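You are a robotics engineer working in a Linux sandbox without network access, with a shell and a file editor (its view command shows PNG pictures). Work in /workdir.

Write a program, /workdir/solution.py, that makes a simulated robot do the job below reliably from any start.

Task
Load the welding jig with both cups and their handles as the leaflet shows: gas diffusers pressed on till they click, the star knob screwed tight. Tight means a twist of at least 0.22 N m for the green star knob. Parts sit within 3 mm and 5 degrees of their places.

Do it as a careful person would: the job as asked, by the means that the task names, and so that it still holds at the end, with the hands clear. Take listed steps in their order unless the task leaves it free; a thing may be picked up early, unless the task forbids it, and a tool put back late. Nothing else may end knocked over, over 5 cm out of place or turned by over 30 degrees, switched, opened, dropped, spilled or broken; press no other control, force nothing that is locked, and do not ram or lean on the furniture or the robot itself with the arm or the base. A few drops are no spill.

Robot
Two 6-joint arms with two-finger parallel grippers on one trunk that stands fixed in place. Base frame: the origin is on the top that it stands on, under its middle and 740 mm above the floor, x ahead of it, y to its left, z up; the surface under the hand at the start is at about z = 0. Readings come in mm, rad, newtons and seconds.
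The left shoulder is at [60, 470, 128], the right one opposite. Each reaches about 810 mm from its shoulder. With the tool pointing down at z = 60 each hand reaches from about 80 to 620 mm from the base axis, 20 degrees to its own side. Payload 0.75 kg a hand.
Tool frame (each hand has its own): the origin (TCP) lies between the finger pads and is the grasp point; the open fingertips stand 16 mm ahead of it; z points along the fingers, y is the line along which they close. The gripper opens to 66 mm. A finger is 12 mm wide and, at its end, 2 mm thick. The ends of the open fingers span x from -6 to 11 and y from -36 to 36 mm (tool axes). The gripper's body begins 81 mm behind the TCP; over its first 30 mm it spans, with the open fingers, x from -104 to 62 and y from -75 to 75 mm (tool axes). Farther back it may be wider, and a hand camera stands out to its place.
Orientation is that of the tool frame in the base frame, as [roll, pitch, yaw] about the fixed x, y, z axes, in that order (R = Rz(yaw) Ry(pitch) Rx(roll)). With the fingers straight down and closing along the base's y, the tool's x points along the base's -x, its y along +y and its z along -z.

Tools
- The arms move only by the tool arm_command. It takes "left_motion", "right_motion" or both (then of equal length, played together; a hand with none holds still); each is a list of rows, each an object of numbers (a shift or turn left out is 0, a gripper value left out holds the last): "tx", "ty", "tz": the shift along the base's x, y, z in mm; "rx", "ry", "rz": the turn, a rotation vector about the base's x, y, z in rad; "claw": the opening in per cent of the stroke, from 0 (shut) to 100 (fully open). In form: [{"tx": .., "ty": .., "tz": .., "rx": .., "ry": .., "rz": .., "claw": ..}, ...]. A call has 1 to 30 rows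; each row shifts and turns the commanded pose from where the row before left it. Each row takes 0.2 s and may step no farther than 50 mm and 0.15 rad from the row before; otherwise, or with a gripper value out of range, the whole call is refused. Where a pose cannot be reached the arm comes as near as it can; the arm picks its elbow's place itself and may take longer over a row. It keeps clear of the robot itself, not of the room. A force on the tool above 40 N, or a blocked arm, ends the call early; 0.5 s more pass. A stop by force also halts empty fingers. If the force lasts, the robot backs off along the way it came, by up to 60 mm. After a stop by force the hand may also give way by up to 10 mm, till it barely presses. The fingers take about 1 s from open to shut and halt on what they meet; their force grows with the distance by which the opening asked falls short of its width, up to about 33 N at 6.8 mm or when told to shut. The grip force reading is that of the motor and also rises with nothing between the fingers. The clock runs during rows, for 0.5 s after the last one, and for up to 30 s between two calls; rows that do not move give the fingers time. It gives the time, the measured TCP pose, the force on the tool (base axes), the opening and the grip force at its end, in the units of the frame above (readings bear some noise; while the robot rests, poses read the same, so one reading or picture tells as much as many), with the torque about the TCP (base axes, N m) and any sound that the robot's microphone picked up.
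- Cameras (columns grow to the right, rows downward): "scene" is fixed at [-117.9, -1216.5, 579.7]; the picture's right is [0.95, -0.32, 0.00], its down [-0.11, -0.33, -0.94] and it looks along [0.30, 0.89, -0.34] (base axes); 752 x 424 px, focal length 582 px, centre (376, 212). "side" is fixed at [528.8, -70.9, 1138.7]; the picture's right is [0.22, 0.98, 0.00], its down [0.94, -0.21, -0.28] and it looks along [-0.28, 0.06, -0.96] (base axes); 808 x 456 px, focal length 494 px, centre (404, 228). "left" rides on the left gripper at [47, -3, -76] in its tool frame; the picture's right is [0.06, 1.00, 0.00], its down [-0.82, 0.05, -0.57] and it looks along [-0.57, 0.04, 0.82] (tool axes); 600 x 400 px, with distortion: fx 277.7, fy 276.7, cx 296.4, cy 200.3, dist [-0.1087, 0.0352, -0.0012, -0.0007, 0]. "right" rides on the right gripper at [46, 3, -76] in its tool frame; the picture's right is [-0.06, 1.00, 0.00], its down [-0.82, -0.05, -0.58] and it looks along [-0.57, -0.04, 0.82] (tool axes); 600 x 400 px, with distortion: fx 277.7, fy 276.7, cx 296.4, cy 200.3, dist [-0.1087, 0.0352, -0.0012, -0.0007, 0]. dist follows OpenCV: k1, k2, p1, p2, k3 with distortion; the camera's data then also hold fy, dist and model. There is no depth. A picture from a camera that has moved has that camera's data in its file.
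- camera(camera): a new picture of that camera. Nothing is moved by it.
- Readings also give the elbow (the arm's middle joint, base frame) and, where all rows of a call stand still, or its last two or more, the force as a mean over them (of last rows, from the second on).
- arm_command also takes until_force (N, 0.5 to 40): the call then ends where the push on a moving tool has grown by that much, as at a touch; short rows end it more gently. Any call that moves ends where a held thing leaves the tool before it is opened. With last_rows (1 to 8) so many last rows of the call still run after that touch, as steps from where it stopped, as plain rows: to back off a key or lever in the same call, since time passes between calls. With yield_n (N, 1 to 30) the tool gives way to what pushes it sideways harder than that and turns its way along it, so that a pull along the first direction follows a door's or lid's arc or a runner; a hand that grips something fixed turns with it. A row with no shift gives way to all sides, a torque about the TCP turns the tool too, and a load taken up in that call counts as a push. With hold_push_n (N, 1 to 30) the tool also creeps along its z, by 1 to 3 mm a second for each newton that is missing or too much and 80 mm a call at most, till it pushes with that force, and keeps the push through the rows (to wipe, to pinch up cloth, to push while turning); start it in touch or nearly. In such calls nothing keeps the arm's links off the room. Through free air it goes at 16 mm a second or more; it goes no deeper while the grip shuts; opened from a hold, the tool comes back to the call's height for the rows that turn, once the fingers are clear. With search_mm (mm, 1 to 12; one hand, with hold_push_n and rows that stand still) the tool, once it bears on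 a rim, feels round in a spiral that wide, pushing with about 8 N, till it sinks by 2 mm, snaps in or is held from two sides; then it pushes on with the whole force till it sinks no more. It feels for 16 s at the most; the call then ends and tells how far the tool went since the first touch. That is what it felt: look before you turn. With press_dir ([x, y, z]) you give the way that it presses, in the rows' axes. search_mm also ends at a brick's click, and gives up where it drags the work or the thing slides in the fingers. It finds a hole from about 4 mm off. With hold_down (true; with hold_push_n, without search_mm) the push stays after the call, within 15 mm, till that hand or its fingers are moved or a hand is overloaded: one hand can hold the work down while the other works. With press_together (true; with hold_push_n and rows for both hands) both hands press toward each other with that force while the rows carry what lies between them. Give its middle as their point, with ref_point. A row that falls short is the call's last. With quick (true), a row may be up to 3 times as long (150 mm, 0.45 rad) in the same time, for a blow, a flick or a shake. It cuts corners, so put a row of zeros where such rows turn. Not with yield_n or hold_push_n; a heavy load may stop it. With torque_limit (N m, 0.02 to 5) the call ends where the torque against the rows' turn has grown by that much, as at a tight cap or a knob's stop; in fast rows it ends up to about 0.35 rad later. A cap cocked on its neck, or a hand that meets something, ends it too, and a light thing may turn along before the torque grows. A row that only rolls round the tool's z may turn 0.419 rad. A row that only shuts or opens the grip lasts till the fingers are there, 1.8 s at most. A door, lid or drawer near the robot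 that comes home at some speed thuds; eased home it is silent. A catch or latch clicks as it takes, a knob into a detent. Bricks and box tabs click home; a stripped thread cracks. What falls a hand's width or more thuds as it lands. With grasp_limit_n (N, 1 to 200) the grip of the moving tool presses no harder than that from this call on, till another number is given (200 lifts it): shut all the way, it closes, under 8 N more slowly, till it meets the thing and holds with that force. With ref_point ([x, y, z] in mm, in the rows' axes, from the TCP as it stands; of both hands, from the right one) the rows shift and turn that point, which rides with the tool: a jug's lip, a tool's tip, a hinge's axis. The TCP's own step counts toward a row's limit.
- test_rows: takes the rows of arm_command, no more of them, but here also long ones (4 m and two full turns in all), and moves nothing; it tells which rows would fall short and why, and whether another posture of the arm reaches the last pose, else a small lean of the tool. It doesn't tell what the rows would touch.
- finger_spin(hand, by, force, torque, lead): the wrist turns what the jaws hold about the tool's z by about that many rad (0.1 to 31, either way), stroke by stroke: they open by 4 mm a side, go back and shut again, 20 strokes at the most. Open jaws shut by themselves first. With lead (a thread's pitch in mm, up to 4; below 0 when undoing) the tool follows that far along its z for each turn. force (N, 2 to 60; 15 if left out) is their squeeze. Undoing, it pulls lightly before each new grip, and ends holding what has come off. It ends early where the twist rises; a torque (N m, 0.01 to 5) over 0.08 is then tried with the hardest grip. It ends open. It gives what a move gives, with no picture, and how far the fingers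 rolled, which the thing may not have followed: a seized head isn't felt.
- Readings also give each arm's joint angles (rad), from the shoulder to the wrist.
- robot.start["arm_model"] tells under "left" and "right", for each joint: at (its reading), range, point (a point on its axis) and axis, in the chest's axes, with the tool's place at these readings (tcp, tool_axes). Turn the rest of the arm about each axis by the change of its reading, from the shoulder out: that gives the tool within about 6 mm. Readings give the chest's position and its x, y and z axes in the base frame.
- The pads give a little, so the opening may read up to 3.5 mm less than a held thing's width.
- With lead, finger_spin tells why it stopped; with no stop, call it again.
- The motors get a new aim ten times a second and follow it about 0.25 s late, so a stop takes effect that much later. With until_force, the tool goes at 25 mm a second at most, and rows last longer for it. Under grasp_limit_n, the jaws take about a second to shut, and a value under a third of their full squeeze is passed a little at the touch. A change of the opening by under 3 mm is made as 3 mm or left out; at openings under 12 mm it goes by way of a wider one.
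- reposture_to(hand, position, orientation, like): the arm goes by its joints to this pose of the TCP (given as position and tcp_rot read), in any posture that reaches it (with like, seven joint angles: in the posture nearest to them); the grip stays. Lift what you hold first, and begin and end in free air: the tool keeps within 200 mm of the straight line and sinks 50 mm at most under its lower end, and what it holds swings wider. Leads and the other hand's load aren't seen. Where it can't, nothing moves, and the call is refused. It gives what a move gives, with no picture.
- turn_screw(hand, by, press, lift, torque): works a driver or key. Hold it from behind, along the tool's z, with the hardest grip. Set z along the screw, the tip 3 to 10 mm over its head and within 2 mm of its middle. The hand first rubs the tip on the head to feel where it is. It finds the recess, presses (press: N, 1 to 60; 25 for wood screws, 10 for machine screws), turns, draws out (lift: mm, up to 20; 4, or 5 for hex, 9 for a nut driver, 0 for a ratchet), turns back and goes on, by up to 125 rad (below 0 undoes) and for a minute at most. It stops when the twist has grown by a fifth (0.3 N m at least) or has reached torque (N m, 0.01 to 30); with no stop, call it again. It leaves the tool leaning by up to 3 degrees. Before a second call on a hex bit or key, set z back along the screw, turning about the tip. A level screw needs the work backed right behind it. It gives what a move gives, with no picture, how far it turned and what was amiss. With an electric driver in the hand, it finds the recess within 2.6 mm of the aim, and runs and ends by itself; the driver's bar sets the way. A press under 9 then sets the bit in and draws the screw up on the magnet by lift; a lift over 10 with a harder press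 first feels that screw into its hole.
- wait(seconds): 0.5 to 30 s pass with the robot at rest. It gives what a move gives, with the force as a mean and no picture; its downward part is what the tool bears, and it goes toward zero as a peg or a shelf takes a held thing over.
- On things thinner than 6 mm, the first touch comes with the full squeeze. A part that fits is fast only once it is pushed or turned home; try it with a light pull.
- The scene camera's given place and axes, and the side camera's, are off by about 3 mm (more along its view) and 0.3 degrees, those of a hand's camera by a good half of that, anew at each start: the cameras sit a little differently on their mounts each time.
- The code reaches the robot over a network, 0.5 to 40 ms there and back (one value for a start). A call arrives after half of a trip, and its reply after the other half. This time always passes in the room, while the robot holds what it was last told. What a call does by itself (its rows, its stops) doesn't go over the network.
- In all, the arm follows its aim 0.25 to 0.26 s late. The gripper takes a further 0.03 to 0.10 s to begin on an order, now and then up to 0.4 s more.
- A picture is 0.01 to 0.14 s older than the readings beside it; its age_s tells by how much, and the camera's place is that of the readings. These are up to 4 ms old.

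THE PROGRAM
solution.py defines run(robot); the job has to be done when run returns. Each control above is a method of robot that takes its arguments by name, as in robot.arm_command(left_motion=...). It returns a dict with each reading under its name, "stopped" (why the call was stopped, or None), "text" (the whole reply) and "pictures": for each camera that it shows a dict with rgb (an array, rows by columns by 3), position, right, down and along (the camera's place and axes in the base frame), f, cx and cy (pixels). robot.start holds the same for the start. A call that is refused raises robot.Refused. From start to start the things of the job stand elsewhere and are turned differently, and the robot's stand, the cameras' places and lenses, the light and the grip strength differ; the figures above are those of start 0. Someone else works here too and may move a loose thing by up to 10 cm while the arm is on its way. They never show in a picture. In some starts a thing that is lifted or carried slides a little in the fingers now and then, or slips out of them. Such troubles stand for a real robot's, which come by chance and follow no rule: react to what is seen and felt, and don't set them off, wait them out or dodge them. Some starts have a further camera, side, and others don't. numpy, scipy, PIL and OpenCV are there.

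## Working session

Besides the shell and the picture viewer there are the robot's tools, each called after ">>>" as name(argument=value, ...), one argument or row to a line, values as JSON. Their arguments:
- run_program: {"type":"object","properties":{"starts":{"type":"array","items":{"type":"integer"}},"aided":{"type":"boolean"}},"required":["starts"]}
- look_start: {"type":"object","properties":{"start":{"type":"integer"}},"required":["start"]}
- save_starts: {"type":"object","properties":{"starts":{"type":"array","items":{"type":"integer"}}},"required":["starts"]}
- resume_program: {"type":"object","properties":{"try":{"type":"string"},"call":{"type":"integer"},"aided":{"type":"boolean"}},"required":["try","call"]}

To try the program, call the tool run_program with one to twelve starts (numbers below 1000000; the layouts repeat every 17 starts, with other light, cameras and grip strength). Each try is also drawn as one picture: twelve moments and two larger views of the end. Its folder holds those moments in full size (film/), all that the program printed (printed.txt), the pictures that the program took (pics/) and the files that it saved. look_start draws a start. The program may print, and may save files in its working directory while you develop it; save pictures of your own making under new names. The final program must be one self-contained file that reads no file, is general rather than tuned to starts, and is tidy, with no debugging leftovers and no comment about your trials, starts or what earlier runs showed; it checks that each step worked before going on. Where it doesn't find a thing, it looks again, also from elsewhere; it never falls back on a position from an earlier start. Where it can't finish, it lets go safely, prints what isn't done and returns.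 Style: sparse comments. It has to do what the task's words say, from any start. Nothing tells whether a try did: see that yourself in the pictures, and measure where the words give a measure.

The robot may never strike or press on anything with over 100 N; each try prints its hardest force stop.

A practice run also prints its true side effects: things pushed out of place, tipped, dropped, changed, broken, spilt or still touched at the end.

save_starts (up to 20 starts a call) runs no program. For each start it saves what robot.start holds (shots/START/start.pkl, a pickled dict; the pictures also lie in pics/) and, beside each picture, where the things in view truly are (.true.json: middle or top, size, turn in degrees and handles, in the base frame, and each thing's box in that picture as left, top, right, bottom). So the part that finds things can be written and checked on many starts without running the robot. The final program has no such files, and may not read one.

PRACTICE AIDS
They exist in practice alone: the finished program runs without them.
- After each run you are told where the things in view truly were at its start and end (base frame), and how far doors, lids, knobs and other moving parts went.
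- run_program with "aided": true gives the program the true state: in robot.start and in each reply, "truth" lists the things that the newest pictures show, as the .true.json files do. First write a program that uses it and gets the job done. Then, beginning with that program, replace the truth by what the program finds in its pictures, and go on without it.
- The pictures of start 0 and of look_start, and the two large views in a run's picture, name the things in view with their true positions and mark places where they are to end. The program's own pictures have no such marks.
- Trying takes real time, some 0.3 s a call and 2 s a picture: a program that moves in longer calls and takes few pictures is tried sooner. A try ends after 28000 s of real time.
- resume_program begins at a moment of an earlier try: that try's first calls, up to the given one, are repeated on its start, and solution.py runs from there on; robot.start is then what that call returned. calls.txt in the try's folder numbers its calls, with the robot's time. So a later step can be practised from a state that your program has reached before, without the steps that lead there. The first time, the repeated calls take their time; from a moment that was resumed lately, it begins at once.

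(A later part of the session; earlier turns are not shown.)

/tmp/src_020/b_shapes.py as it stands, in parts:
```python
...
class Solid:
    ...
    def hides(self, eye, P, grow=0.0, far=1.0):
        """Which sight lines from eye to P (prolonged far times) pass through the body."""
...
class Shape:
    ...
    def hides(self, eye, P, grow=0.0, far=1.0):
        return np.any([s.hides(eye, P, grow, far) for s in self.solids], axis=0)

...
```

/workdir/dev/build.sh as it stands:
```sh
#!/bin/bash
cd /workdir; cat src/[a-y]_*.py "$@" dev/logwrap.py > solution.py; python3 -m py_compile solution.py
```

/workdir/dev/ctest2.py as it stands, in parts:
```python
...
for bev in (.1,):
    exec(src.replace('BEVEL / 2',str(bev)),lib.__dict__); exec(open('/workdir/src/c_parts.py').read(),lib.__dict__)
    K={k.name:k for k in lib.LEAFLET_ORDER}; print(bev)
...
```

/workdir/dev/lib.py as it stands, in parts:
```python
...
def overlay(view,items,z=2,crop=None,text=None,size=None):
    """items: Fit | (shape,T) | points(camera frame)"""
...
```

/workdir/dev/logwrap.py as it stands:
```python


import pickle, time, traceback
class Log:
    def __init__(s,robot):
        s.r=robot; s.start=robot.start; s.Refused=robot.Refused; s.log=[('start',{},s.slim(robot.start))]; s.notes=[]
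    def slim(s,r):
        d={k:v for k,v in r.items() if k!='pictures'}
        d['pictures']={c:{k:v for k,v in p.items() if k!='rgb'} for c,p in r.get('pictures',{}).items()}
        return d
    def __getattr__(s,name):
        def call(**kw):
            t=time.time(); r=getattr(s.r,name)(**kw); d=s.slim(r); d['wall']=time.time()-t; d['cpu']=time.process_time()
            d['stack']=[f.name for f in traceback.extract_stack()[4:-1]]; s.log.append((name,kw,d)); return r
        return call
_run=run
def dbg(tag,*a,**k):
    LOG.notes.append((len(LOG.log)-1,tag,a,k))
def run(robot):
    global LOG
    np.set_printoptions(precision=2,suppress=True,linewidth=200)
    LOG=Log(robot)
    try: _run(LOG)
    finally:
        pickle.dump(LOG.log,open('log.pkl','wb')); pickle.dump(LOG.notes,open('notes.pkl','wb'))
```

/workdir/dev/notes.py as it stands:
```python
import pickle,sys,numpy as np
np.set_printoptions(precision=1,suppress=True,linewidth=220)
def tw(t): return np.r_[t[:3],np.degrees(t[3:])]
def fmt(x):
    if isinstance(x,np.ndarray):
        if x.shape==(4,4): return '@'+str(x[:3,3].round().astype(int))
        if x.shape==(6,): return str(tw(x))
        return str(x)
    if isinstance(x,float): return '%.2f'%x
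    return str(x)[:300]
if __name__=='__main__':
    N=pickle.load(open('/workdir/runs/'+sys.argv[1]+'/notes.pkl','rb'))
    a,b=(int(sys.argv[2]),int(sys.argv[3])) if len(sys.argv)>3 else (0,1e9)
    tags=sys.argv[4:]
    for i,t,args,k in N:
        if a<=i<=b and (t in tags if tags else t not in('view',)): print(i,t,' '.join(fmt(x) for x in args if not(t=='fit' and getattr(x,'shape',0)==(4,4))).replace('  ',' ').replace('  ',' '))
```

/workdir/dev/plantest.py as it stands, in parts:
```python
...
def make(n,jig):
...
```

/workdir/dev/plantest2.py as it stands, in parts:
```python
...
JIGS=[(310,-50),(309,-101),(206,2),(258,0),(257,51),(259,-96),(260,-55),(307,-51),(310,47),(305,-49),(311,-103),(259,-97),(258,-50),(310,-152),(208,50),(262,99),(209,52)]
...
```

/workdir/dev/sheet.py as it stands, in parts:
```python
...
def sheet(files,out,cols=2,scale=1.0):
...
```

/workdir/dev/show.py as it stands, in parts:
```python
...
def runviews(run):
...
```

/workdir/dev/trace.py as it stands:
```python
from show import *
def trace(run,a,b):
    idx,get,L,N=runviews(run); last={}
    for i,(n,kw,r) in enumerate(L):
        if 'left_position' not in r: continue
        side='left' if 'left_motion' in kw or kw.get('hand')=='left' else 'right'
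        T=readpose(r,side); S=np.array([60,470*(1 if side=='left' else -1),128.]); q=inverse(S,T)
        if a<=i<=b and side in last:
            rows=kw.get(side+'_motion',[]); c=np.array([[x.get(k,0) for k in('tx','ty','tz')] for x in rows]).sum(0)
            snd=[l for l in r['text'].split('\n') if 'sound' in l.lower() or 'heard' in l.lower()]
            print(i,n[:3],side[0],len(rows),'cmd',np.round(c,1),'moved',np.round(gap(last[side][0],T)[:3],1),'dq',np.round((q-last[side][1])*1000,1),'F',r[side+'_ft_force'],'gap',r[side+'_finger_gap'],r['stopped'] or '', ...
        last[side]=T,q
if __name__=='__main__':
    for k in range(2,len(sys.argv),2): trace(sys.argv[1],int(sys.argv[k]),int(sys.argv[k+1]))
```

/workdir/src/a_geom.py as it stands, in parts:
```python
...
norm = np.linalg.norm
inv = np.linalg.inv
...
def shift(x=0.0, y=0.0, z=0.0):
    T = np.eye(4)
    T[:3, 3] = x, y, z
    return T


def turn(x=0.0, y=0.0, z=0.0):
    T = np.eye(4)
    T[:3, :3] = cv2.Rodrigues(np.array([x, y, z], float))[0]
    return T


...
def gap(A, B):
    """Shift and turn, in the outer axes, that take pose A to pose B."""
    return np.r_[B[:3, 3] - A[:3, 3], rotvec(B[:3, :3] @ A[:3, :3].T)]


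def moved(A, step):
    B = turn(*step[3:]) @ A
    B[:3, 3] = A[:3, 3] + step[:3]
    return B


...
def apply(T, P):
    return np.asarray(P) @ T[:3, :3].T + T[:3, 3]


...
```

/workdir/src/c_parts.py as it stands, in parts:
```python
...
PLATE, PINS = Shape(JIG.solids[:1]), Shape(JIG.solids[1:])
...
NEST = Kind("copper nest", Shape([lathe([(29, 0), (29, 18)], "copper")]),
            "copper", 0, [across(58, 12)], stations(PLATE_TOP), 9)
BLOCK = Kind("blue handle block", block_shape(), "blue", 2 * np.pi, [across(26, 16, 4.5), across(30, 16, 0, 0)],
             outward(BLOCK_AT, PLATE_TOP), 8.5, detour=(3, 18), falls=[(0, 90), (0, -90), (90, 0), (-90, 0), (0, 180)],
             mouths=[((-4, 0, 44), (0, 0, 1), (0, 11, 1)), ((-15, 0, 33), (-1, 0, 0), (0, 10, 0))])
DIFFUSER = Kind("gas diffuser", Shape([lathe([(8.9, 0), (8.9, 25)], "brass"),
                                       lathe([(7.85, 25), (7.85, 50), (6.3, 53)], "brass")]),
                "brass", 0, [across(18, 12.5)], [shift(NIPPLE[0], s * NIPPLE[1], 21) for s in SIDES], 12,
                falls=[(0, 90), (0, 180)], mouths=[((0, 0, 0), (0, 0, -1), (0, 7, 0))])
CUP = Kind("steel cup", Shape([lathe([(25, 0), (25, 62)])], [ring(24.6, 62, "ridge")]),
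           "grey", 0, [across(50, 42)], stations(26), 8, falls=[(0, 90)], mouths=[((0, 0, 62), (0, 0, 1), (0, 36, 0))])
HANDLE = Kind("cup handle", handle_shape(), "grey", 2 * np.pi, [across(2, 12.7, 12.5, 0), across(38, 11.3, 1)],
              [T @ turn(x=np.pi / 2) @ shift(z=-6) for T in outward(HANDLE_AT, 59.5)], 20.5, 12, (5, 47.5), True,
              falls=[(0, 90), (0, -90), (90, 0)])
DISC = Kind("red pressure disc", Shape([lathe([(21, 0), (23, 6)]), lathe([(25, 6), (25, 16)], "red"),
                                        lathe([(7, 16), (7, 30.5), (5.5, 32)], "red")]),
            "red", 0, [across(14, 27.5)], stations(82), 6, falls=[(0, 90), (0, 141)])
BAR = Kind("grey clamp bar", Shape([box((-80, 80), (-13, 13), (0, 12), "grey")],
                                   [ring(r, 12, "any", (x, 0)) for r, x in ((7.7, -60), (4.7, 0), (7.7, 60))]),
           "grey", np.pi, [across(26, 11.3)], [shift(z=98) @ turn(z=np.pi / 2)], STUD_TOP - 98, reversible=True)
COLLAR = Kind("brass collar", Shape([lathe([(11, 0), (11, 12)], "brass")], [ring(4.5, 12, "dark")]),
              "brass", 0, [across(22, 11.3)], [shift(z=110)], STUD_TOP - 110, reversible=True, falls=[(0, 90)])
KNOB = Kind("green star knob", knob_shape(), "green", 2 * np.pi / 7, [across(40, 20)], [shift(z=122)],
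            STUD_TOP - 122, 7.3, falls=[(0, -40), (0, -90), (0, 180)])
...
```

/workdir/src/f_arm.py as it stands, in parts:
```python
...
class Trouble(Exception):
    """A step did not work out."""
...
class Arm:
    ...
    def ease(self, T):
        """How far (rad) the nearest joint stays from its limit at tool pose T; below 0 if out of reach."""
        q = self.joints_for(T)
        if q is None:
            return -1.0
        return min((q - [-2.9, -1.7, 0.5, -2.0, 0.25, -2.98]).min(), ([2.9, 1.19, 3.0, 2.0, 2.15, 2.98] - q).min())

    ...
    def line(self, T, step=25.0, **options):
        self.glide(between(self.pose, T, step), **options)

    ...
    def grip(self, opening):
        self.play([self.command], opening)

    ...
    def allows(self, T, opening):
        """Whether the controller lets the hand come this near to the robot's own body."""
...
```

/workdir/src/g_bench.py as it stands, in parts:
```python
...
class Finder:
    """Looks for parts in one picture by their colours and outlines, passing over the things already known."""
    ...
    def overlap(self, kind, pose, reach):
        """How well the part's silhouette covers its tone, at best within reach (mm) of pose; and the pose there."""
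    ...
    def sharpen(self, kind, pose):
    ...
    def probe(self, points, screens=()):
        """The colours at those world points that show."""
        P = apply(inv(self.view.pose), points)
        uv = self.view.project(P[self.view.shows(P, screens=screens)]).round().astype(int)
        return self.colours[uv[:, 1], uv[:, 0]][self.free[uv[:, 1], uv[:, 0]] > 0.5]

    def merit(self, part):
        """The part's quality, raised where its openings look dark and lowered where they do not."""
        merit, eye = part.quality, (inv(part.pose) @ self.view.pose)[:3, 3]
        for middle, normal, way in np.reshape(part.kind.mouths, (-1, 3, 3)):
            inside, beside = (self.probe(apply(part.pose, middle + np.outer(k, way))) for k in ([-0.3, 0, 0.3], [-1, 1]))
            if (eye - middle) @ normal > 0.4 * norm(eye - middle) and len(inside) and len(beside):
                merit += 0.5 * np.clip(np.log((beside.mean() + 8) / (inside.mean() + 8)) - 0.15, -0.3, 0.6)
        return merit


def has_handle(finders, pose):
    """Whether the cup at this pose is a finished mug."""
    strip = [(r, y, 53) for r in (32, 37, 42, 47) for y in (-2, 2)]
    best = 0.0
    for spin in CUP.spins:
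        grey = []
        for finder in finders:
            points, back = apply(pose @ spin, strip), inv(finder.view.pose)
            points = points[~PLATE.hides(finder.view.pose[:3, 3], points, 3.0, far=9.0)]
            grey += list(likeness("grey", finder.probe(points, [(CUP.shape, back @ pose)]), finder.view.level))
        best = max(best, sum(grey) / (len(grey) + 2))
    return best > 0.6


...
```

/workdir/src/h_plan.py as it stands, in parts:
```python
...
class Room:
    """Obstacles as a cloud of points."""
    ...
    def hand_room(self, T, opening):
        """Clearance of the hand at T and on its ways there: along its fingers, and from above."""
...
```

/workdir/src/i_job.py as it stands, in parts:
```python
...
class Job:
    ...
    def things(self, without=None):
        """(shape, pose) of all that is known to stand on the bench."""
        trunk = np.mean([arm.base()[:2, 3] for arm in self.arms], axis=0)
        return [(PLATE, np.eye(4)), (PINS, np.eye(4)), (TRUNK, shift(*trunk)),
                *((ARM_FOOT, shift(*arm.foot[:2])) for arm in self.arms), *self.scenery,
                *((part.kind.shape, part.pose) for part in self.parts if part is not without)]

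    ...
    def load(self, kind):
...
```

>>> run_program(
  starts=[35,36,39,40],
)

```text
start 35: the program ran to its end; ended at 398 s after 275 calls; force stops 0; side effects: none; picture: runs/021_start35/film.png
truly, at the start (base frame, mm): copper nest middle [459.0, -107.0, 9.0], turned 170.0 degrees; blue handle block middle [466.0, 53.0, 23.0], turned 176.0 degrees; small steel cup middle [440.0, 259.0, 31.0], turned 15.0 degrees; small cup handle middle [326.0, 258.0, 6.0], turned 52.0 degrees; red pressure disc middle [356.0, 177.0, 16.0], turned 76.0 degrees; copper nest middle [494.0, -577.0, 9.0], turned -57.0 degrees; blue handle block middle [432.0, -183.0, 23.0], turned 11.0 degrees; small steel cup middle [568.0, -371.0, 31.0], turned 14.0 degrees; small cup handle middle [409.0, -328.0, 6.0], turned -123.0 degrees; red pressure disc middle [495.0, -453.0, 16.0], turned -77.0 degrees; grey clamp bar middle [186.0, -318.0, 6.0], turned -144.0 degrees; brass collar middle [265.0, 215.0, 6.0], turned -30.0 degrees; gas diffuser middle [280.0, 93.0, 27.0], turned 0.0 degrees; gas diffuser middle [411.0, -473.0, 27.0], turned 173.0 degrees; green star knob middle [231.0, -426.0, 12.0], turned 100.0 degrees; leaflet middle [638.0, -90.0, 133.0], turned -97.0 degrees
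truly, at the end (base frame, mm): copper nest middle [310.0, -160.0, 25.0], turned -10.0 degrees; blue handle block middle [466.0, 53.0, 23.0], turned 176.0 degrees; small steel cup middle [440.0, 259.0, 31.0], turned 15.0 degrees; small cup handle middle [326.0, 258.0, 6.0], turned 52.0 degrees; red pressure disc middle [356.0, 177.0, 16.0], turned 76.0 degrees; copper nest middle [310.0, -40.0, 25.0], turned -1.0 degrees; blue handle block middle [310.0, 5.0, 39.0], turned 90.0 degrees; small steel cup middle [568.0, -371.0, 31.0], turned 14.0 degrees; small cup handle middle [409.0, -328.0, 6.0], turned -123.0 degrees; red pressure disc middle [495.0, -453.0, 16.0], turned -77.0 degrees; grey clamp bar middle [186.0, -318.0, 6.0], turned -144.0 degrees; brass collar middle [265.0, 215.0, 6.0], turned -30.0 degrees; gas diffuser middle [280.0, 93.0, 27.0], turned 0.0 degrees; gas diffuser middle [411.0, -473.0, 27.0], turned 173.0 degrees; green star knob middle [231.0, -426.0, 12.0], turned 100.0 degrees
the copper nest does not lie where it did
the blue handle block lies otherwise than it seemed
the blue handle block lies otherwise than it seemed
the blue handle block lies otherwise than it seemed
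the blue handle block lies otherwise than it seemed
the blue handle block lies otherwise than it seemed
the blue handle block lies otherwise than it seemed
the blue handle block lies otherwise than it seemed
the blue handle block lies otherwise than it seemed
the blue handle block lies otherwise than it seemed
the blue handle block lies otherwise than it seemed
the blue handle block lies otherwise than it seemed
the blue handle block lies otherwise than it seemed
the blue handle block lies otherwise than it seemed
the blue handle block lies otherwise than it seemed
the blue handle block lies otherwise than it seemed
the blue handle block lies otherwise than it seemed
the blue handle block lies otherwise than it seemed
Stopped: the blue handle block would not be seated
Not done: blue handle block not seated, gas diffuser not seated, gas diffuser not seated, steel cup not seated, steel cup not seated, cup handle not seated, cup handle not seated, red pressure disc not seated, red pressure disc not seated, grey clamp bar not seated, brass collar not seated, green star knob not seated, star knob not tight

start 36: the program ran to its end; ended at 922 s after 963 calls; force stops 0; side effects: none; picture: runs/021_start36/film.png
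truly, at the start (base frame, mm): copper nest middle [57.0, 179.0, 9.0], turned 48.0 degrees; blue handle block middle [84.0, 336.0, 23.0], turned 50.0 degrees; small steel cup middle [204.0, 275.0, 31.0], turned -83.0 degrees; small cup handle middle [306.0, 184.0, 6.0], turned 52.0 degrees; red pressure disc middle [373.0, 395.0, 16.0], turned -9.0 degrees; copper nest middle [29.0, -327.0, 9.0], turned 87.0 degrees; blue handle block middle [401.0, 12.0, 23.0], turned -25.0 degrees; small steel cup middle [493.0, -370.0, 31.0], turned -87.0 degrees; small cup handle middle [337.0, -318.0, 6.0], turned -99.0 degrees; red pressure disc middle [264.0, -391.0, 16.0], turned -27.0 degrees; grey clamp bar middle [165.0, -244.0, 6.0], turned -112.0 degrees; brass collar middle [90.0, 7.0, 6.0], turned -107.0 degrees; gas diffuser middle [376.0, 230.0, 27.0], turned 136.0 degrees; gas diffuser middle [250.0, -194.0, 27.0], turned -76.0 degrees; green star knob middle [393.0, -110.0, 12.0], turned 101.0 degrees; leaflet middle [549.0, 81.0, 133.0], turned -93.0 degrees
truly, at the end (base frame, mm): copper nest middle [210.0, 60.0, 25.0], turned -177.0 degrees; blue handle block middle [210.0, 105.0, 39.0], turned 89.0 degrees; small steel cup middle [210.0, 60.0, 57.0], turned -128.0 degrees; small cup handle middle [210.0, 98.0, 60.0], turned 89.0 degrees; red pressure disc middle [210.0, 60.0, 98.0], turned -69.0 degrees; copper nest middle [210.0, -60.0, 25.0], turned -63.0 degrees; blue handle block middle [210.0, -106.0, 39.0], turned -90.0 degrees; small steel cup middle [210.0, -60.0, 57.0], turned -11.0 degrees; small cup handle middle [210.0, -99.0, 60.0], turned -93.0 degrees; red pressure disc middle [210.0, -60.0, 98.0], turned 18.0 degrees; grey clamp bar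 middle [210.0, 1.0, 104.0], turned -90.0 degrees; brass collar middle [210.0, 0.0, 116.0], turned -177.0 degrees; gas diffuser middle [253.0, 100.0, 48.0], turned -156.0 degrees; gas diffuser middle [253.0, -100.0, 48.0], turned -151.0 degrees; green star knob middle [210.0, 0.0, 134.0], turned -91.0 degrees; espresso mug middle [565.0, 573.0, 31.0], turned 110.0 degrees
the left arm stopped: stopped in row 5 (left hand): the held thing left the tool; the commanded pose is now the measured one
the left arm stopped: out of reach
the left arm stopped: stopped in row 6 (left hand): the held thing left the tool; the commanded pose is now the measured one
The jig is loaded and the knob is tight.

start 39: the program ran to its end; ended at 771 s after 552 calls; force stops 0; side effects: none; picture: runs/021_start39/film.png
truly, at the start (base frame, mm): copper nest middle [478.0, 283.0, 9.0], turned -141.0 degrees; blue handle block middle [411.0, -188.0, 23.0], turned 24.0 degrees; small steel cup middle [287.0, 222.0, 31.0], turned 171.0 degrees; small cup handle middle [295.0, 145.0, 6.0], turned 96.0 degrees; red pressure disc middle [81.0, 101.0, 16.0], turned 10.0 degrees; copper nest middle [342.0, -483.0, 9.0], turned -148.0 degrees; blue handle block middle [443.0, -100.0, 23.0], turned 147.0 degrees; small steel cup middle [317.0, -312.0, 31.0], turned -178.0 degrees; small cup handle middle [412.0, -402.0, 6.0], turned -92.0 degrees; red pressure disc middle [518.0, -472.0, 16.0], turned -46.0 degrees; grey clamp bar middle [384.0, -55.0, 6.0], turned -85.0 degrees; brass collar middle [261.0, 347.0, 6.0], turned 132.0 degrees; gas diffuser middle [363.0, 74.0, 27.0], turned 172.0 degrees; gas diffuser middle [419.0, -316.0, 27.0], turned -45.0 degrees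; green star knob middle [418.0, 105.0, 12.0], turned -113.0 degrees; leaflet middle [617.0, -62.0, 133.0], turned -81.0 degrees
truly, at the end (base frame, mm): copper nest middle [260.0, -160.0, 25.0], turned 39.0 degrees; blue handle block middle [260.0, 5.0, 39.0], turned 90.0 degrees; small steel cup middle [260.0, -40.0, 57.0], turned 126.0 degrees; small cup handle middle [260.0, -2.0, 60.0], turned 93.0 degrees; red pressure disc middle [259.0, -40.0, 98.0], turned -19.0 degrees; copper nest middle [260.0, -40.0, 25.0], turned -104.0 degrees; blue handle block middle [260.0, -205.0, 39.0], turned -90.0 degrees; small steel cup middle [260.0, -160.0, 57.0], turned -118.0 degrees; small cup handle middle [260.0, -198.0, 60.0], turned -92.0 degrees; red pressure disc middle [260.0, -160.0, 98.0], turned 14.0 degrees; grey clamp bar middle [260.0, -100.0, 104.0], turned -90.0 degrees; brass collar middle [260.0, -100.0, 116.0], turned -108.0 degrees; gas diffuser middle [303.0, 0.0, 48.0], turned -129.0 degrees; gas diffuser middle [303.0, -200.0, 48.0], turned -93.0 degrees; green star knob middle [260.0, -100.0, 134.0], turned 146.0 degrees; espresso mug middle [615.0, 473.0, 31.0], turned 110.0 degrees
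the blue handle block lies otherwise than it seemed
the gas diffuser has slid in the fingers
The jig is loaded and the knob is tight.

start 40: the program ran to its end; ended at 816 s after 585 calls; force stops 0; side effects: none; picture: runs/021_start40/film.png
truly, at the start (base frame, mm): copper nest middle [323.0, 148.0, 9.0], turned -46.0 degrees; blue handle block middle [183.0, 223.0, 23.0], turned 53.0 degrees; small steel cup middle [225.0, 444.0, 31.0], turned 36.0 degrees; small cup handle middle [447.0, 254.0, 6.0], turned 109.0 degrees; red pressure disc middle [463.0, 332.0, 16.0], turned 72.0 degrees; copper nest middle [440.0, -179.0, 9.0], turned -76.0 degrees; blue handle block middle [310.0, -533.0, 23.0], turned -35.0 degrees; small steel cup middle [126.0, -317.0, 31.0], turned 62.0 degrees; small cup handle middle [387.0, -308.0, 6.0], turned -122.0 degrees; red pressure disc middle [146.0, -209.0, 16.0], turned 94.0 degrees; grey clamp bar middle [390.0, -35.0, 6.0], turned 48.0 degrees; brass collar middle [311.0, 293.0, 6.0], turned -64.0 degrees; gas diffuser middle [421.0, 125.0, 27.0], turned -106.0 degrees; gas diffuser middle [439.0, -307.0, 27.0], turned -46.0 degrees; green star knob middle [307.0, -359.0, 12.0], turned -147.0 degrees; leaflet middle [620.0, -37.0, 133.0], turned -93.0 degrees
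truly, at the end (base frame, mm): copper nest middle [260.0, -110.0, 25.0], turned -31.0 degrees; blue handle block middle [260.0, 55.0, 39.0], turned 90.0 degrees; small steel cup middle [260.0, 10.0, 57.0], turned -38.0 degrees; small cup handle middle [261.0, -148.0, 60.0], turned -92.0 degrees; red pressure disc middle [260.0, 10.0, 98.0], turned 27.0 degrees; copper nest middle [260.0, 10.0, 25.0], turned 14.0 degrees; blue handle block middle [260.0, -155.0, 39.0], turned -90.0 degrees; small steel cup middle [260.0, -110.0, 57.0], turned 93.0 degrees; small cup handle middle [259.0, 49.0, 60.0], turned 91.0 degrees; red pressure disc middle [260.0, -110.0, 98.0], turned 94.0 degrees; grey clamp bar middle [260.0, -50.0, 104.0], turned 90.0 degrees; brass collar middle [260.0, -50.0, 116.0], turned -109.0 degrees; gas diffuser middle [303.0, 50.0, 48.0], turned -47.0 degrees; gas diffuser middle [303.0, -150.0, 48.0], turned -75.0 degrees; green star knob middle [260.0, -50.0, 134.0], turned -151.0 degrees; espresso mug middle [615.0, 523.0, 31.0], turned 110.0 degrees
the cup handle does not lie where it did
The jig is loaded and the knob is tight.
```

```bash
cd /workdir/dev && export OMP_NUM_THREADS=1; python3 notes.py 021_start35 90 200 hover trouble move | head -50; python3 notes.py 021_start39 90 200 hover trouble move | head -20
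```

```text
105 move blue handle block right 0.17 True @[ 8 0 24] @[122 -83 0] @[ 0 105 16]
107 hover blue handle block 0.93 0.94112927 0.3 [-0.2 0.3 0.8 0. -0. 1.6]
109 hover blue handle block 0.95 0.93808496 0.3 [ 0. 0.1 0.1 -0. -0. -0.1]
127 move blue handle block left 4.52 False @[ 2 0 24] @[157 153 0] @[-199 6 0]
130 hover blue handle block 0.97 0.9253571 0.025592186 [-1. -0.3 0.6 -0. -0. -3.2]
132 hover blue handle block 0.99 0.9290675 -0.041960064 [-0.1 -0.1 -0. 0. -0. -0.1]
132 trouble the blue handle block lies otherwise than it seemed
139 move blue handle block left 4.43 False @[ 0 -2 24] @[156 153 1] @[-199 6 0]
141 hover blue handle block 0.81 0.89523983 0.3 [ 0.6 -0.1 -0.7 -0. -0. 0.3]
141 trouble the blue handle block lies otherwise than it seemed
147 move blue handle block left 4.51 False @[ 2 0 24] @[156 153 0] @[-199 6 0]
149 hover blue handle block 0.99 0.92968464 -0.027421799 [-0.2 -0.1 1. 0. -0. -0.1]
149 trouble the blue handle block lies otherwise than it seemed
156 move blue handle block left 4.43 False @[ 0 -2 24] @[156 153 1] @[-199 6 0]
158 hover blue handle block 0.81 0.8992651 0.3 [ 0.3 0.1 -0.6 -0. 0. -0.2]
158 trouble the blue handle block lies otherwise than it seemed
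164 move blue handle block left 4.51 False @[ 2 0 24] @[156 153 0] @[-199 6 0]
166 hover blue handle block 0.99 0.9211426 -0.0063359365 [-0.7 -0.1 0.7 0. 0. 0.1]
166 trouble the blue handle block lies otherwise than it seemed
173 move blue handle block left 4.43 False @[ 0 -2 24] @[156 153 1] @[-199 6 0]
175 hover blue handle block 0.79 0.8973405 0.3 [ 0.7 0.1 -0.8 -0. -0. -0.1]
175 trouble the blue handle block lies otherwise than it seemed
181 move blue handle block left 4.51 False @[ 2 0 24] @[156 153 0] @[-199 6 0]
183 hover blue handle block 0.99 0.92476165 -0.017663218 [-0.7 -0.4 0.7 0. 0. 0. ]
183 trouble the blue handle block lies otherwise than it seemed
190 move blue handle block left 4.43 False @[ 0 -2 24] @[156 152 1] @[-199 6 0]
192 hover blue handle block 0.80 0.89730716 0.3 [ 0.8 0.2 -0.8 -0. 0. 0.1]
192 trouble the blue handle block lies otherwise than it seemed
198 move blue handle block left 4.52 False @[ 2 0 24] @[157 153 0] @[-199 6 0]
200 hover blue handle block 0.99 0.91721946 -0.005346261 [-0.4 -0.1 1. 0. 0. -0.2]
123 move copper nest right 0.96 True @[-5 0 19] @[-150 41 0] @[ 0 -60 16]
126 hover copper nest 1.00 0.8998779 0.00 [ 0.3 0.7 0.8 0. -0. -0. ]
128 hover copper nest 1.00 0.9138519 0.00 [ 0.1 -0. 0. 0. -0. -0. ]
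144 move blue handle block right 0.12 True @[ 8 0 24] @[151 -88 0] @[ 0 105 16]
146 hover blue handle block 0.94 0.89574707 0.3 [ 0.4 0.3 0.1 0. -0. 0.7]
148 hover blue handle block 0.97 0.88791937 0.3 [-0.3 -0. -0.1 0. -0. -0. ]
164 move blue handle block right 0.60 True @[ 8 0 24] @[184 0 0] @[ 0 -105 16]
166 hover blue handle block 0.83 0.8226671 0.3 [-0.6 0.6 0.8 -0. -0. -3.3]
166 trouble the blue handle block lies otherwise than it seemed
169 move blue handle block right 0.95 True @[ 8 0 24] @[183 1 1] @[ 0 -105 16]
171 hover blue handle block 0.89 0.8116752 0.3 [ 0.4 -0.6 0.4 0. 0. -0.2]
173 hover blue handle block 0.91 0.82426226 0.3 [ 0.1 -0.1 -0.2 0. 0. 0.1]
189 move gas diffuser right 1.65 True @[-5 0 19] @[ 159 -215 0] @[ 43 -100 21]
191 hover gas diffuser 0.69 0.89808154 0.00 [ 0.1 -0.7 0. 0. -0. 0. ]
196 trouble the gas diffuser has slid in the fingers
200 move gas diffuser right 1.65 True @[-5 0 19] @[ 159 -216 0] @[ 43 -100 21]
```

```bash
cd /workdir/dev && export OMP_NUM_THREADS=1 && python3 notes.py 021_start36 56 2000 seen trouble move likeliest | cut -c1-420
```

```text
85 seen blue handle block 1.33 @[-125 336 0]
136 move copper nest left 0.97 True @[-5 0 19] @[-154 178 0] @[ 0 60 16]
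144 trouble the left arm stopped: stopped in row 5 (left hand): the held thing left the tool; the commanded pose is now the measured one
149 seen copper nest 0.76 @[-153 180 0] 0.00
200 move copper nest left 0.97 True @[-5 0 19] @[-153 180 0] @[ 0 60 16]
261 move copper nest right 0.98 True @[-5 0 19] @[-182 -328 0] @[ 0 -60 16]
293 move blue handle block left 3.24 True @[ 7 0 24] @[191 12 0] @[ 0 -105 16]
372 move blue handle block left 7.18 False @[ 0 -7 26] @[-125 336 0] @[-146 190 0]
377 trouble the left arm stopped: out of reach
384 seen blue handle block 0.75 @[-125 336 0] 0.00
478 move steel cup left 0.02 False @[-3 0 50] @[ -7 275 0] @[117 302 0]
552 move blue handle block left 7.18 False @[ 0 -7 21] @[-125 336 0] @[-146 240 0]
570 move blue handle block left 0.44 True @[ 8 0 24] @[-146 240 0] @[ 0 105 16]
593 move gas diffuser right 1.68 True @[-5 0 19] @[ 42 -194 0] @[ 43 -100 21]
621 move gas diffuser left 1.76 True @[-5 0 19] @[166 230 0] @[ 43 100 21]
648 move steel cup right 0.05 True @[-3 0 50] @[ 284 -370 0] @[ 0 -60 26]
669 move steel cup left 0.06 True @[-3 0 50] @[117 302 0] @[ 0 60 26]
698 move cup handle right 2.70 True @[12 3 21] @[ 127 -318 0] @[ 6 -99 72]
721 move cup handle left 4.69 True @[12 -9 17] @[ 97 184 0] @[ 6 99 72]
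743 move red pressure disc left 0.02 True @[-3 0 35] @[163 395 0] @[ 0 60 82]
761 move red pressure disc right 0.03 True @[-3 0 35] @[ 55 -392 0] @[ 0 -60 82]
784 move grey clamp bar right 0.04 True @[ 3 0 19] @[ -45 -244 0] @[ 0 0 98]
825 move brass collar left 3.64 True @[-1 0 20] @[-120 7 0] @[ 0 0 110]
834 trouble the left arm stopped: stopped in row 6 (left hand): the held thing left the tool; the commanded pose is now the measured one
839 seen brass collar 0.79 @[-117 12 0] 0.00
858 move brass collar right 2.97 True @[-2 0 19] @[-117 12 0] @[ 0 0 110]
882 move green star knob right 0.06 True @[ 3 0 28] @[ 183 -110 0] @[ 0 0 129]
```

```bash
cd /workdir/dev && export OMP_NUM_THREADS=1 && python3 show.py fc 021_start35 107 130 132 141 149 021_start39 146 166 171 && cp ../pics/s.png ../pics/s1.png;  python3 trace.py 021_start36 371 384 | cut -c1-400; python3 - <<'EOF'
import pickle,collections
L=pickle.load(open('/workdir/runs/021_start36/log.pkl','rb'))
print(collections.Counter(c[0] for c in L))
for n in set(c[0] for c in L[1:]): print(n,sum(c[2]['wall'] for c in L[1:] if c[0]==n))
print(L[-1][2]['cpu'])
print(L[377][2]['text'][:700])
EOF
```

```text
373 arm l 21 cmd [-102.5  414.6  -24.3] moved [-102.1  415.   -12.1] dq [  214.9 -1119.9  1694.6   -76.9   -83.7  -606.9] F [-0.3, 1.5, -1.7] gap 44.4 
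375 arm l 5 cmd [ -5.8   4.  -19.5] moved [ -4.9   2.8 -19.3] dq [-13.4  24.7  54.   -7.2 -81.6   3.2] F [0.4, -0.3, -1.0] gap 44.4 
377 arm l 8 cmd [-13.   10.9 -45.6] moved [-13.   10.2 -41.3] dq [ -33.9   66.2  118.   -21.5 -187.8   -0.2] F [1.3, -0.9, 2.1] gap 44.4 
378 arm l 1 cmd [0. 0. 0.] moved [-0.1  0.1 -0.2] dq [ 0.3  0.1  0.9 -0.5 -1.1 -0.3] F [1.1, 0.0, 2.0] gap 44.4 
379 arm l 8 cmd [ 16.6 -13.3  61.8] moved [ 15.2 -10.9  59.2] dq [  39.7  -92.  -163.5   27.8  270.2  -12.7] F [1.5, -2.1, 0.0] gap 44.4 
380 rep l 0 cmd 0.0 moved [-1.2  1.9  0.8] dq [-1.5  0.1  0.1  0.6 11.6 -1.4] F [0.2, -0.7, -1.1] gap 44.4 
381 arm l 10 cmd [ -4.1 -41.8 137.1] moved [ -3.5 -42.3 137.7] dq [-254.8 -223.4 -363.3  129.8  239.4  332. ] F [0.4, 0.3, -0.6] gap 66.0 
383 arm l 16 cmd [ 0.2 -0.2 -0.4] moved [ 0.6 -1.8 -1.5] dq [   3.1    7.4    0.1   -2.2   -5.7 1606.2] F [0.0, -1.3, 0.0] gap 66.0 
Counter({'test_rows': 407, 'arm_command': 390, 'camera': 161, 'reposture_to': 5, 'start': 1})
arm_command 895.7273991107941
reposture_to 3.2755656242370605
test_rows 113.42981576919556
camera 237.7506685256958
105.042427974
clock: 309.4
left_position: [94.1, 333.7, 34.6]
left_tcp_rot: [3.141, -0.375, 2.433]
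left_ft_force: [1.3, -0.9, 2.1]
left_torque: [0.11, 0.05, -0.06]
left_finger_gap: 44.4
left_gripper_force: 0.0
left_joint angles: [1.117, -0.216, 0.0, 2.578, 0.162, 1.133, 0.312]
left_elbow: [56.9, 476.0, 433.9]
left hand out of reach, approached as far as the arm can: row 5 (row 5: the arm would meet the robot's body; short by 4.0 mm and 0.0 rad)
right_position: [272.2, -474.3, 293.0]
right_tcp_rot: [-3.107, 0.011, 3.122]
right_ft_force: [0.1, -0.6, -0.4]
right_torque: [0.02, 0.02, -0.01]
right_finger_gap: 66.0
right_gripper_force: 0.0
right_joint angles: [0.012, -0.464, 0.0, 1.801, -0.037, 1.798, 0.024]
ri
```

View /workdir/pics/s1.png

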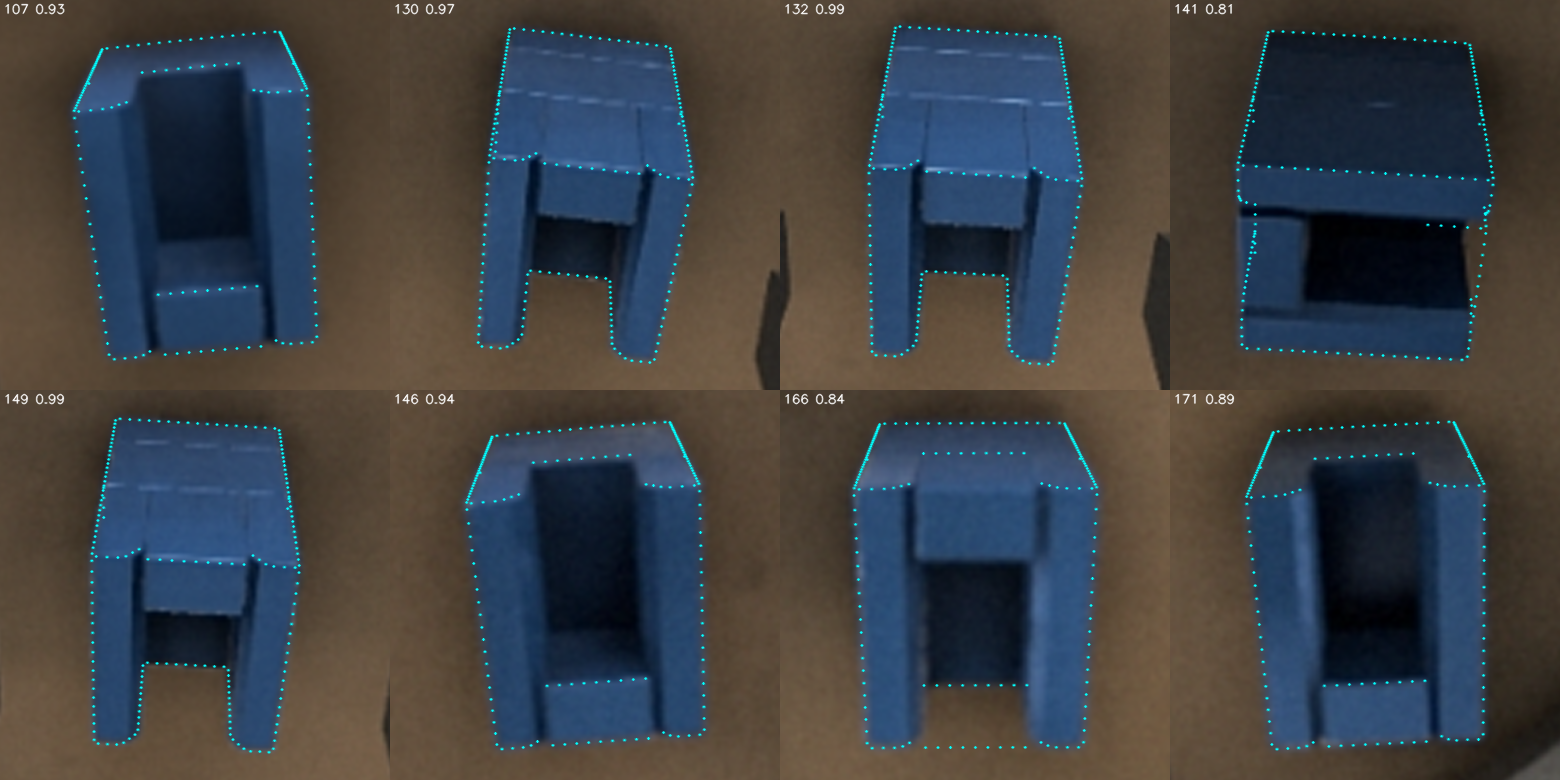

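```bash
cd /workdir/dev && export OMP_NUM_THREADS=1 && ls ../runs/021_start36 && cat truth.py && python3 - <<'EOF'
p='/workdir/src/g_bench.py'; s=open(p).read()
old=s[s.index("    def merit(self, part):"):s.index("def has_handle")]
new='''    def merit(self, part):
        """The part's quality, raised where its openings look dark and lowered where they do not."""
        merit, eye = part.quality, (inv(part.pose) @ self.view.pose)[:3, 3]
        for middle, normal, way in np.reshape(part.kind.mouths, (-1, 3, 3)):
            inside, beside = (self.probe(apply(part.pose, middle + np.outer(k, way))) for k in ([-0.3, 0, 0.3], [-1, 1]))
            facing = (eye - middle) @ normal > 0.4 * norm(eye - middle)
            if facing and len(inside) and len(beside) and part.kind.shape.hides(eye, middle[None], -1.0, far=9.0)[0]:
                merit += np.interp(np.log((beside.mean() + 8) / (inside.mean() + 8)), [0.05, 0.45], [-0.3, 0.08])
        return merit


'''
s=s.replace(old,new); open(p,'w').write(s)
p='/workdir/src/c_parts.py'; s=open(p).read()
s=s.replace("mouths=[((-4, 0, 44), (0, 0, 1), (0, 11, 1)), ((-15, 0, 33), (-1, 0, 0), (0, 10, 0))])","mouths=[*(((x, 0, 45), (0, 0, 1), (0, 11, 0)) for x in (-11, 0)), ((-15, 0, 33), (-1, 0, 0), (0, 10, 0))])")
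open(p,'w').write(s)
EOF
cat > blocktest.py <<'EOF'
from show import *
from plantest import make
from plantest2 import JIGS
def dbg(*a,**k): pass
for run in sys.argv[1:]:
    idx,get,L,N=runviews(run); n=int(run.split('start')[1])%17; job=make(n,JIGS[n])
    blocks=[p for p in job.parts if p.kind.name==BLOCK.name]
    out=[]
    for i,t,a,_ in N:
        if t=='grip' and a[0]==BLOCK.name:
            v=get(max(j for j in idx if j<=i)); blocks.sort(key=lambda p:norm(gap(p.pose,v.pose)[:2]))
            if blocks and norm(gap(blocks[0].pose,v.pose)[:2])<150: blocks.pop(0)
        if t in('survey','hover') and blocks:
            v=get(i); f=Finder(v,[(PLATE,np.eye(4)),(PINS,np.eye(4))])
            for b in blocks:
                o,pose=f.overlap(BLOCK,b.pose,10)
                if o>0.5:
                    c=[f.sharpen(BLOCK,pose@turn(z=k*np.pi/4+0.1)) for k in range(8)]
                    good=[f.merit(p) for p in c if abs(gap(p.pose,b.pose)[5])<0.3]; bad=[f.merit(p) for p in c if abs(gap(p.pose,b.pose)[5])>=0.3]
                    out.append('%s%d:%.2f'%(t[0],c[0].distance,max(good+[0])-max(bad)))
    print(run,' '.join(out))
EOF
(python3 blocktest.py 021_start35 021_start36 021_start39 021_start40 > /tmp/b1.txt 2>&1 &); python3 blocktest.py 020_start34 020_start37 020_start38; sleep 30; cat /tmp/b1.txt
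```

```text
calls.txt
film
film.png
log.pkl
notes.pkl
pics
printed.txt
solution.py
NAMES={'copper nest':NEST,'blue handle block':BLOCK,'small steel cup':CUP,'small cup handle':HANDLE,'red pressure disc':DISC,'grey clamp bar':BAR,'brass collar':COLLAR,'gas diffuser':DIFFUSER,'green star knob':KNOB}
def true_parts(truth,B):
    parts=[];leaf=None
    for t in truth:
        T=B@shift(t['centre'][0],t['centre'][1],0)@turn(z=np.radians(t['yaw']))
        T=shift(*T[:2,3])@turn(z=yaw_of(T))
        if t['name'] in NAMES: parts.append(Part(NAMES[t['name']],T))
        elif t['name']=='leaflet': leaf=T@turn(z=np.pi/2)@shift(-97)
    return parts,leaf
020_start34 s525:0.38 s492:0.53 s651:0.25 s397:0.37 s403:0.33 s477:0.36 s413:0.37 s688:-0.25 s404:0.19 s702:-0.07 s448:0.26 s493:0.22 h194:-0.03 h176:0.78 h179:0.49
020_start37 s518:0.44 s472:0.25 s675:0.08 s436:0.77 s519:0.36 s360:0.44 s496:-0.31 s383:0.43 s482:0.41 s436:0.39 s685:0.09 s530:0.06 s408:0.60 s486:0.14 s351:0.07 s375:0.18 h320:0.20 h178:0.18 h173:0.23
020_start38 s636:0.30 s641:0.35 s632:0.20 s447:0.35 s384:0.17 s534:0.39 s374:0.13 s407:0.29 s467:0.15 s381:0.45 h315:-0.00 h170:0.19 h171:0.55
021_start35 s563:0.14 s698:0.00 s492:0.17 s563:0.03 s407:0.43 s509:0.38 s642:0.07 s493:0.33 s476:0.41 s453:0.24 s383:0.22 s384:0.17 s454:0.14 h188:0.40 h152:-0.13 h176:0.25 h158:0.23 h174:0.66 h159:0.72 h175:0.54 h173:0.72 h174:0.52 h175:0.71 h173:0.54 h174:0.72 h173:0.54 h175:0.69 h158:0.74 h172:0.53 h177:0.74 h174:0.54 h173:0.66 h175:0.54 h174:0.72 h172:0.54 h178:0.72
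021_start36 s565:0.22 s396:0.27 s578:0.21 s583:0.03 s597:0.23 s404:0.42 s658:0.18 s403:-0.03 s374:0.32 s439:0.17 s469:0.39 s376:0.15 s493:-0.47 s470:0.39 s605:0.17 s683:-0.60 s658:0.11 s385:0.44 s491:0.26 s627:0.15 h170:0.20 h155:0.25 h179:0.42 h160:0.31 h175:0.52
021_start39 s658:0.10 s704:-0.02 s667:0.26 s558:0.38 s505:0.19 s461:0.27 s477:0.38 s534:0.13 s460:0.26 s480:0.34 s374:0.14 s391:0.28 s380:0.17 s444:0.15 s501:-0.63 h176:0.19 h158:0.27 h175:0.46 h175:0.18 h157:0.24
021_start40 s399:0.28 s393:0.36 s385:0.13 s421:0.30 s669:0.28 s505:0.32 s491:0.45 s410:0.56 s376:0.15 s397:0.39 s371:0.15 s481:0.25 s702:-0.11 h175:0.22 h157:0.28 h178:0.16 h159:0.19
```

```bash
cd /workdir/dev && export OMP_NUM_THREADS=1 && cat > bt2.py <<'EOF'
from show import *
def dbg(*a,**k): pass
ims=[]
for run,i in ('021_start35',109),('020_start34',None):
    idx,get,L,N=runviews(run)
    if i is None: i=[j for j,t,a,_ in N if t=='fit' and a[0]==BLOCK.name][0]
    v=get(i); f=Finder(v,[(PLATE,np.eye(4)),(PINS,np.eye(4))])
    fit=sorted([a for t,a in v.notes if t=='fit'],key=lambda a:a[1])[-1]
    pose=v.pose@fit[3]
    c=[f.sharpen(BLOCK,pose@turn(z=k*np.pi/4)) for k in range(8)]
    print([(round(float(np.degrees(gap(pose,p.pose)[5]))),round(float(p.quality),2),round(float(f.merit(p)),2)) for p in c])
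    pts=np.vstack([m+np.outer([-1,-.3,0,.3,1],w) for m,n,w in np.reshape(BLOCK.mouths,(-1,3,3))])
    ims.append(overlay(v,[(BLOCK.shape,fit[3]),apply(fit[3],pts)],crop='auto',size=500))
sheet(ims,'/workdir/pics/s.png',2)
EOF
python3 bt2.py
```

```text
[(0, 0.89, 1.05), (40, 0.14, -0.09), (90, 0.38, 0.08), (133, 0.1, -0.04), (180, 0.77, 0.85), (-135, 0.12, -0.18), (-90, 0.34, 0.09), (-39, 0.13, -0.01)]
[(0, 0.89, 0.97), (45, 0.08, -0.12), (90, 0.38, 0.16), (132, 0.09, 0.02), (180, 0.66, 0.14), (-137, 0.09, -0.17), (-90, 0.36, 0.14), (-44, 0.11, 0.19)]
```

View /workdir/pics/s.png

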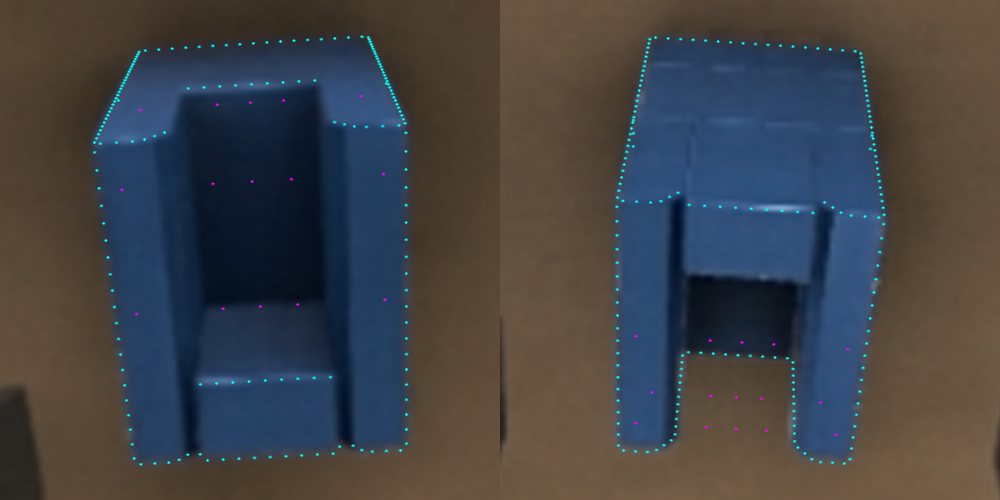

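```bash
cd /workdir && cat > dev/drop.py <<'EOF'

# development only: lets parts go in mid-carry so that the recovery can be practised
_insert=Job.insert
RNG=np.random.default_rng(1)
DROPPED=collections.Counter()
DROPS={BLOCK:1,DIFFUSER:1,CUP:1,HANDLE:1,DISC:1,BAR:0,COLLAR:1,KNOB:1,NEST:0}
def insert(self,move):
    kind,arm=move.part.kind,self.arm
    if DROPPED[kind]<DROPS[kind]:
        DROPPED[kind]+=1
        for _ in range(50):
            a=RNG.uniform(0,6.3); T=moved(arm.pose,np.r_[0,0,45,0.75*np.cos(a),0.75*np.sin(a),0])
            if arm.ease(T)>0 and T[2,2]<-0.5 and Room(self.things(move.part)).hand_room(T,66)>12 and arm.allows(T,66): break
        else: T=shift(z=60)@arm.pose
        arm.line(shift(z=45)@arm.pose); arm.line(T); arm.grip(66); self.held=None
        dbg('trouble','DROP',kind.name)
        raise Trouble('dev drop '+kind.name)
    return _insert(self,move)
Job.insert=insert
EOF
dev/build.sh dev/drop.py
```

```text
(no output)
```

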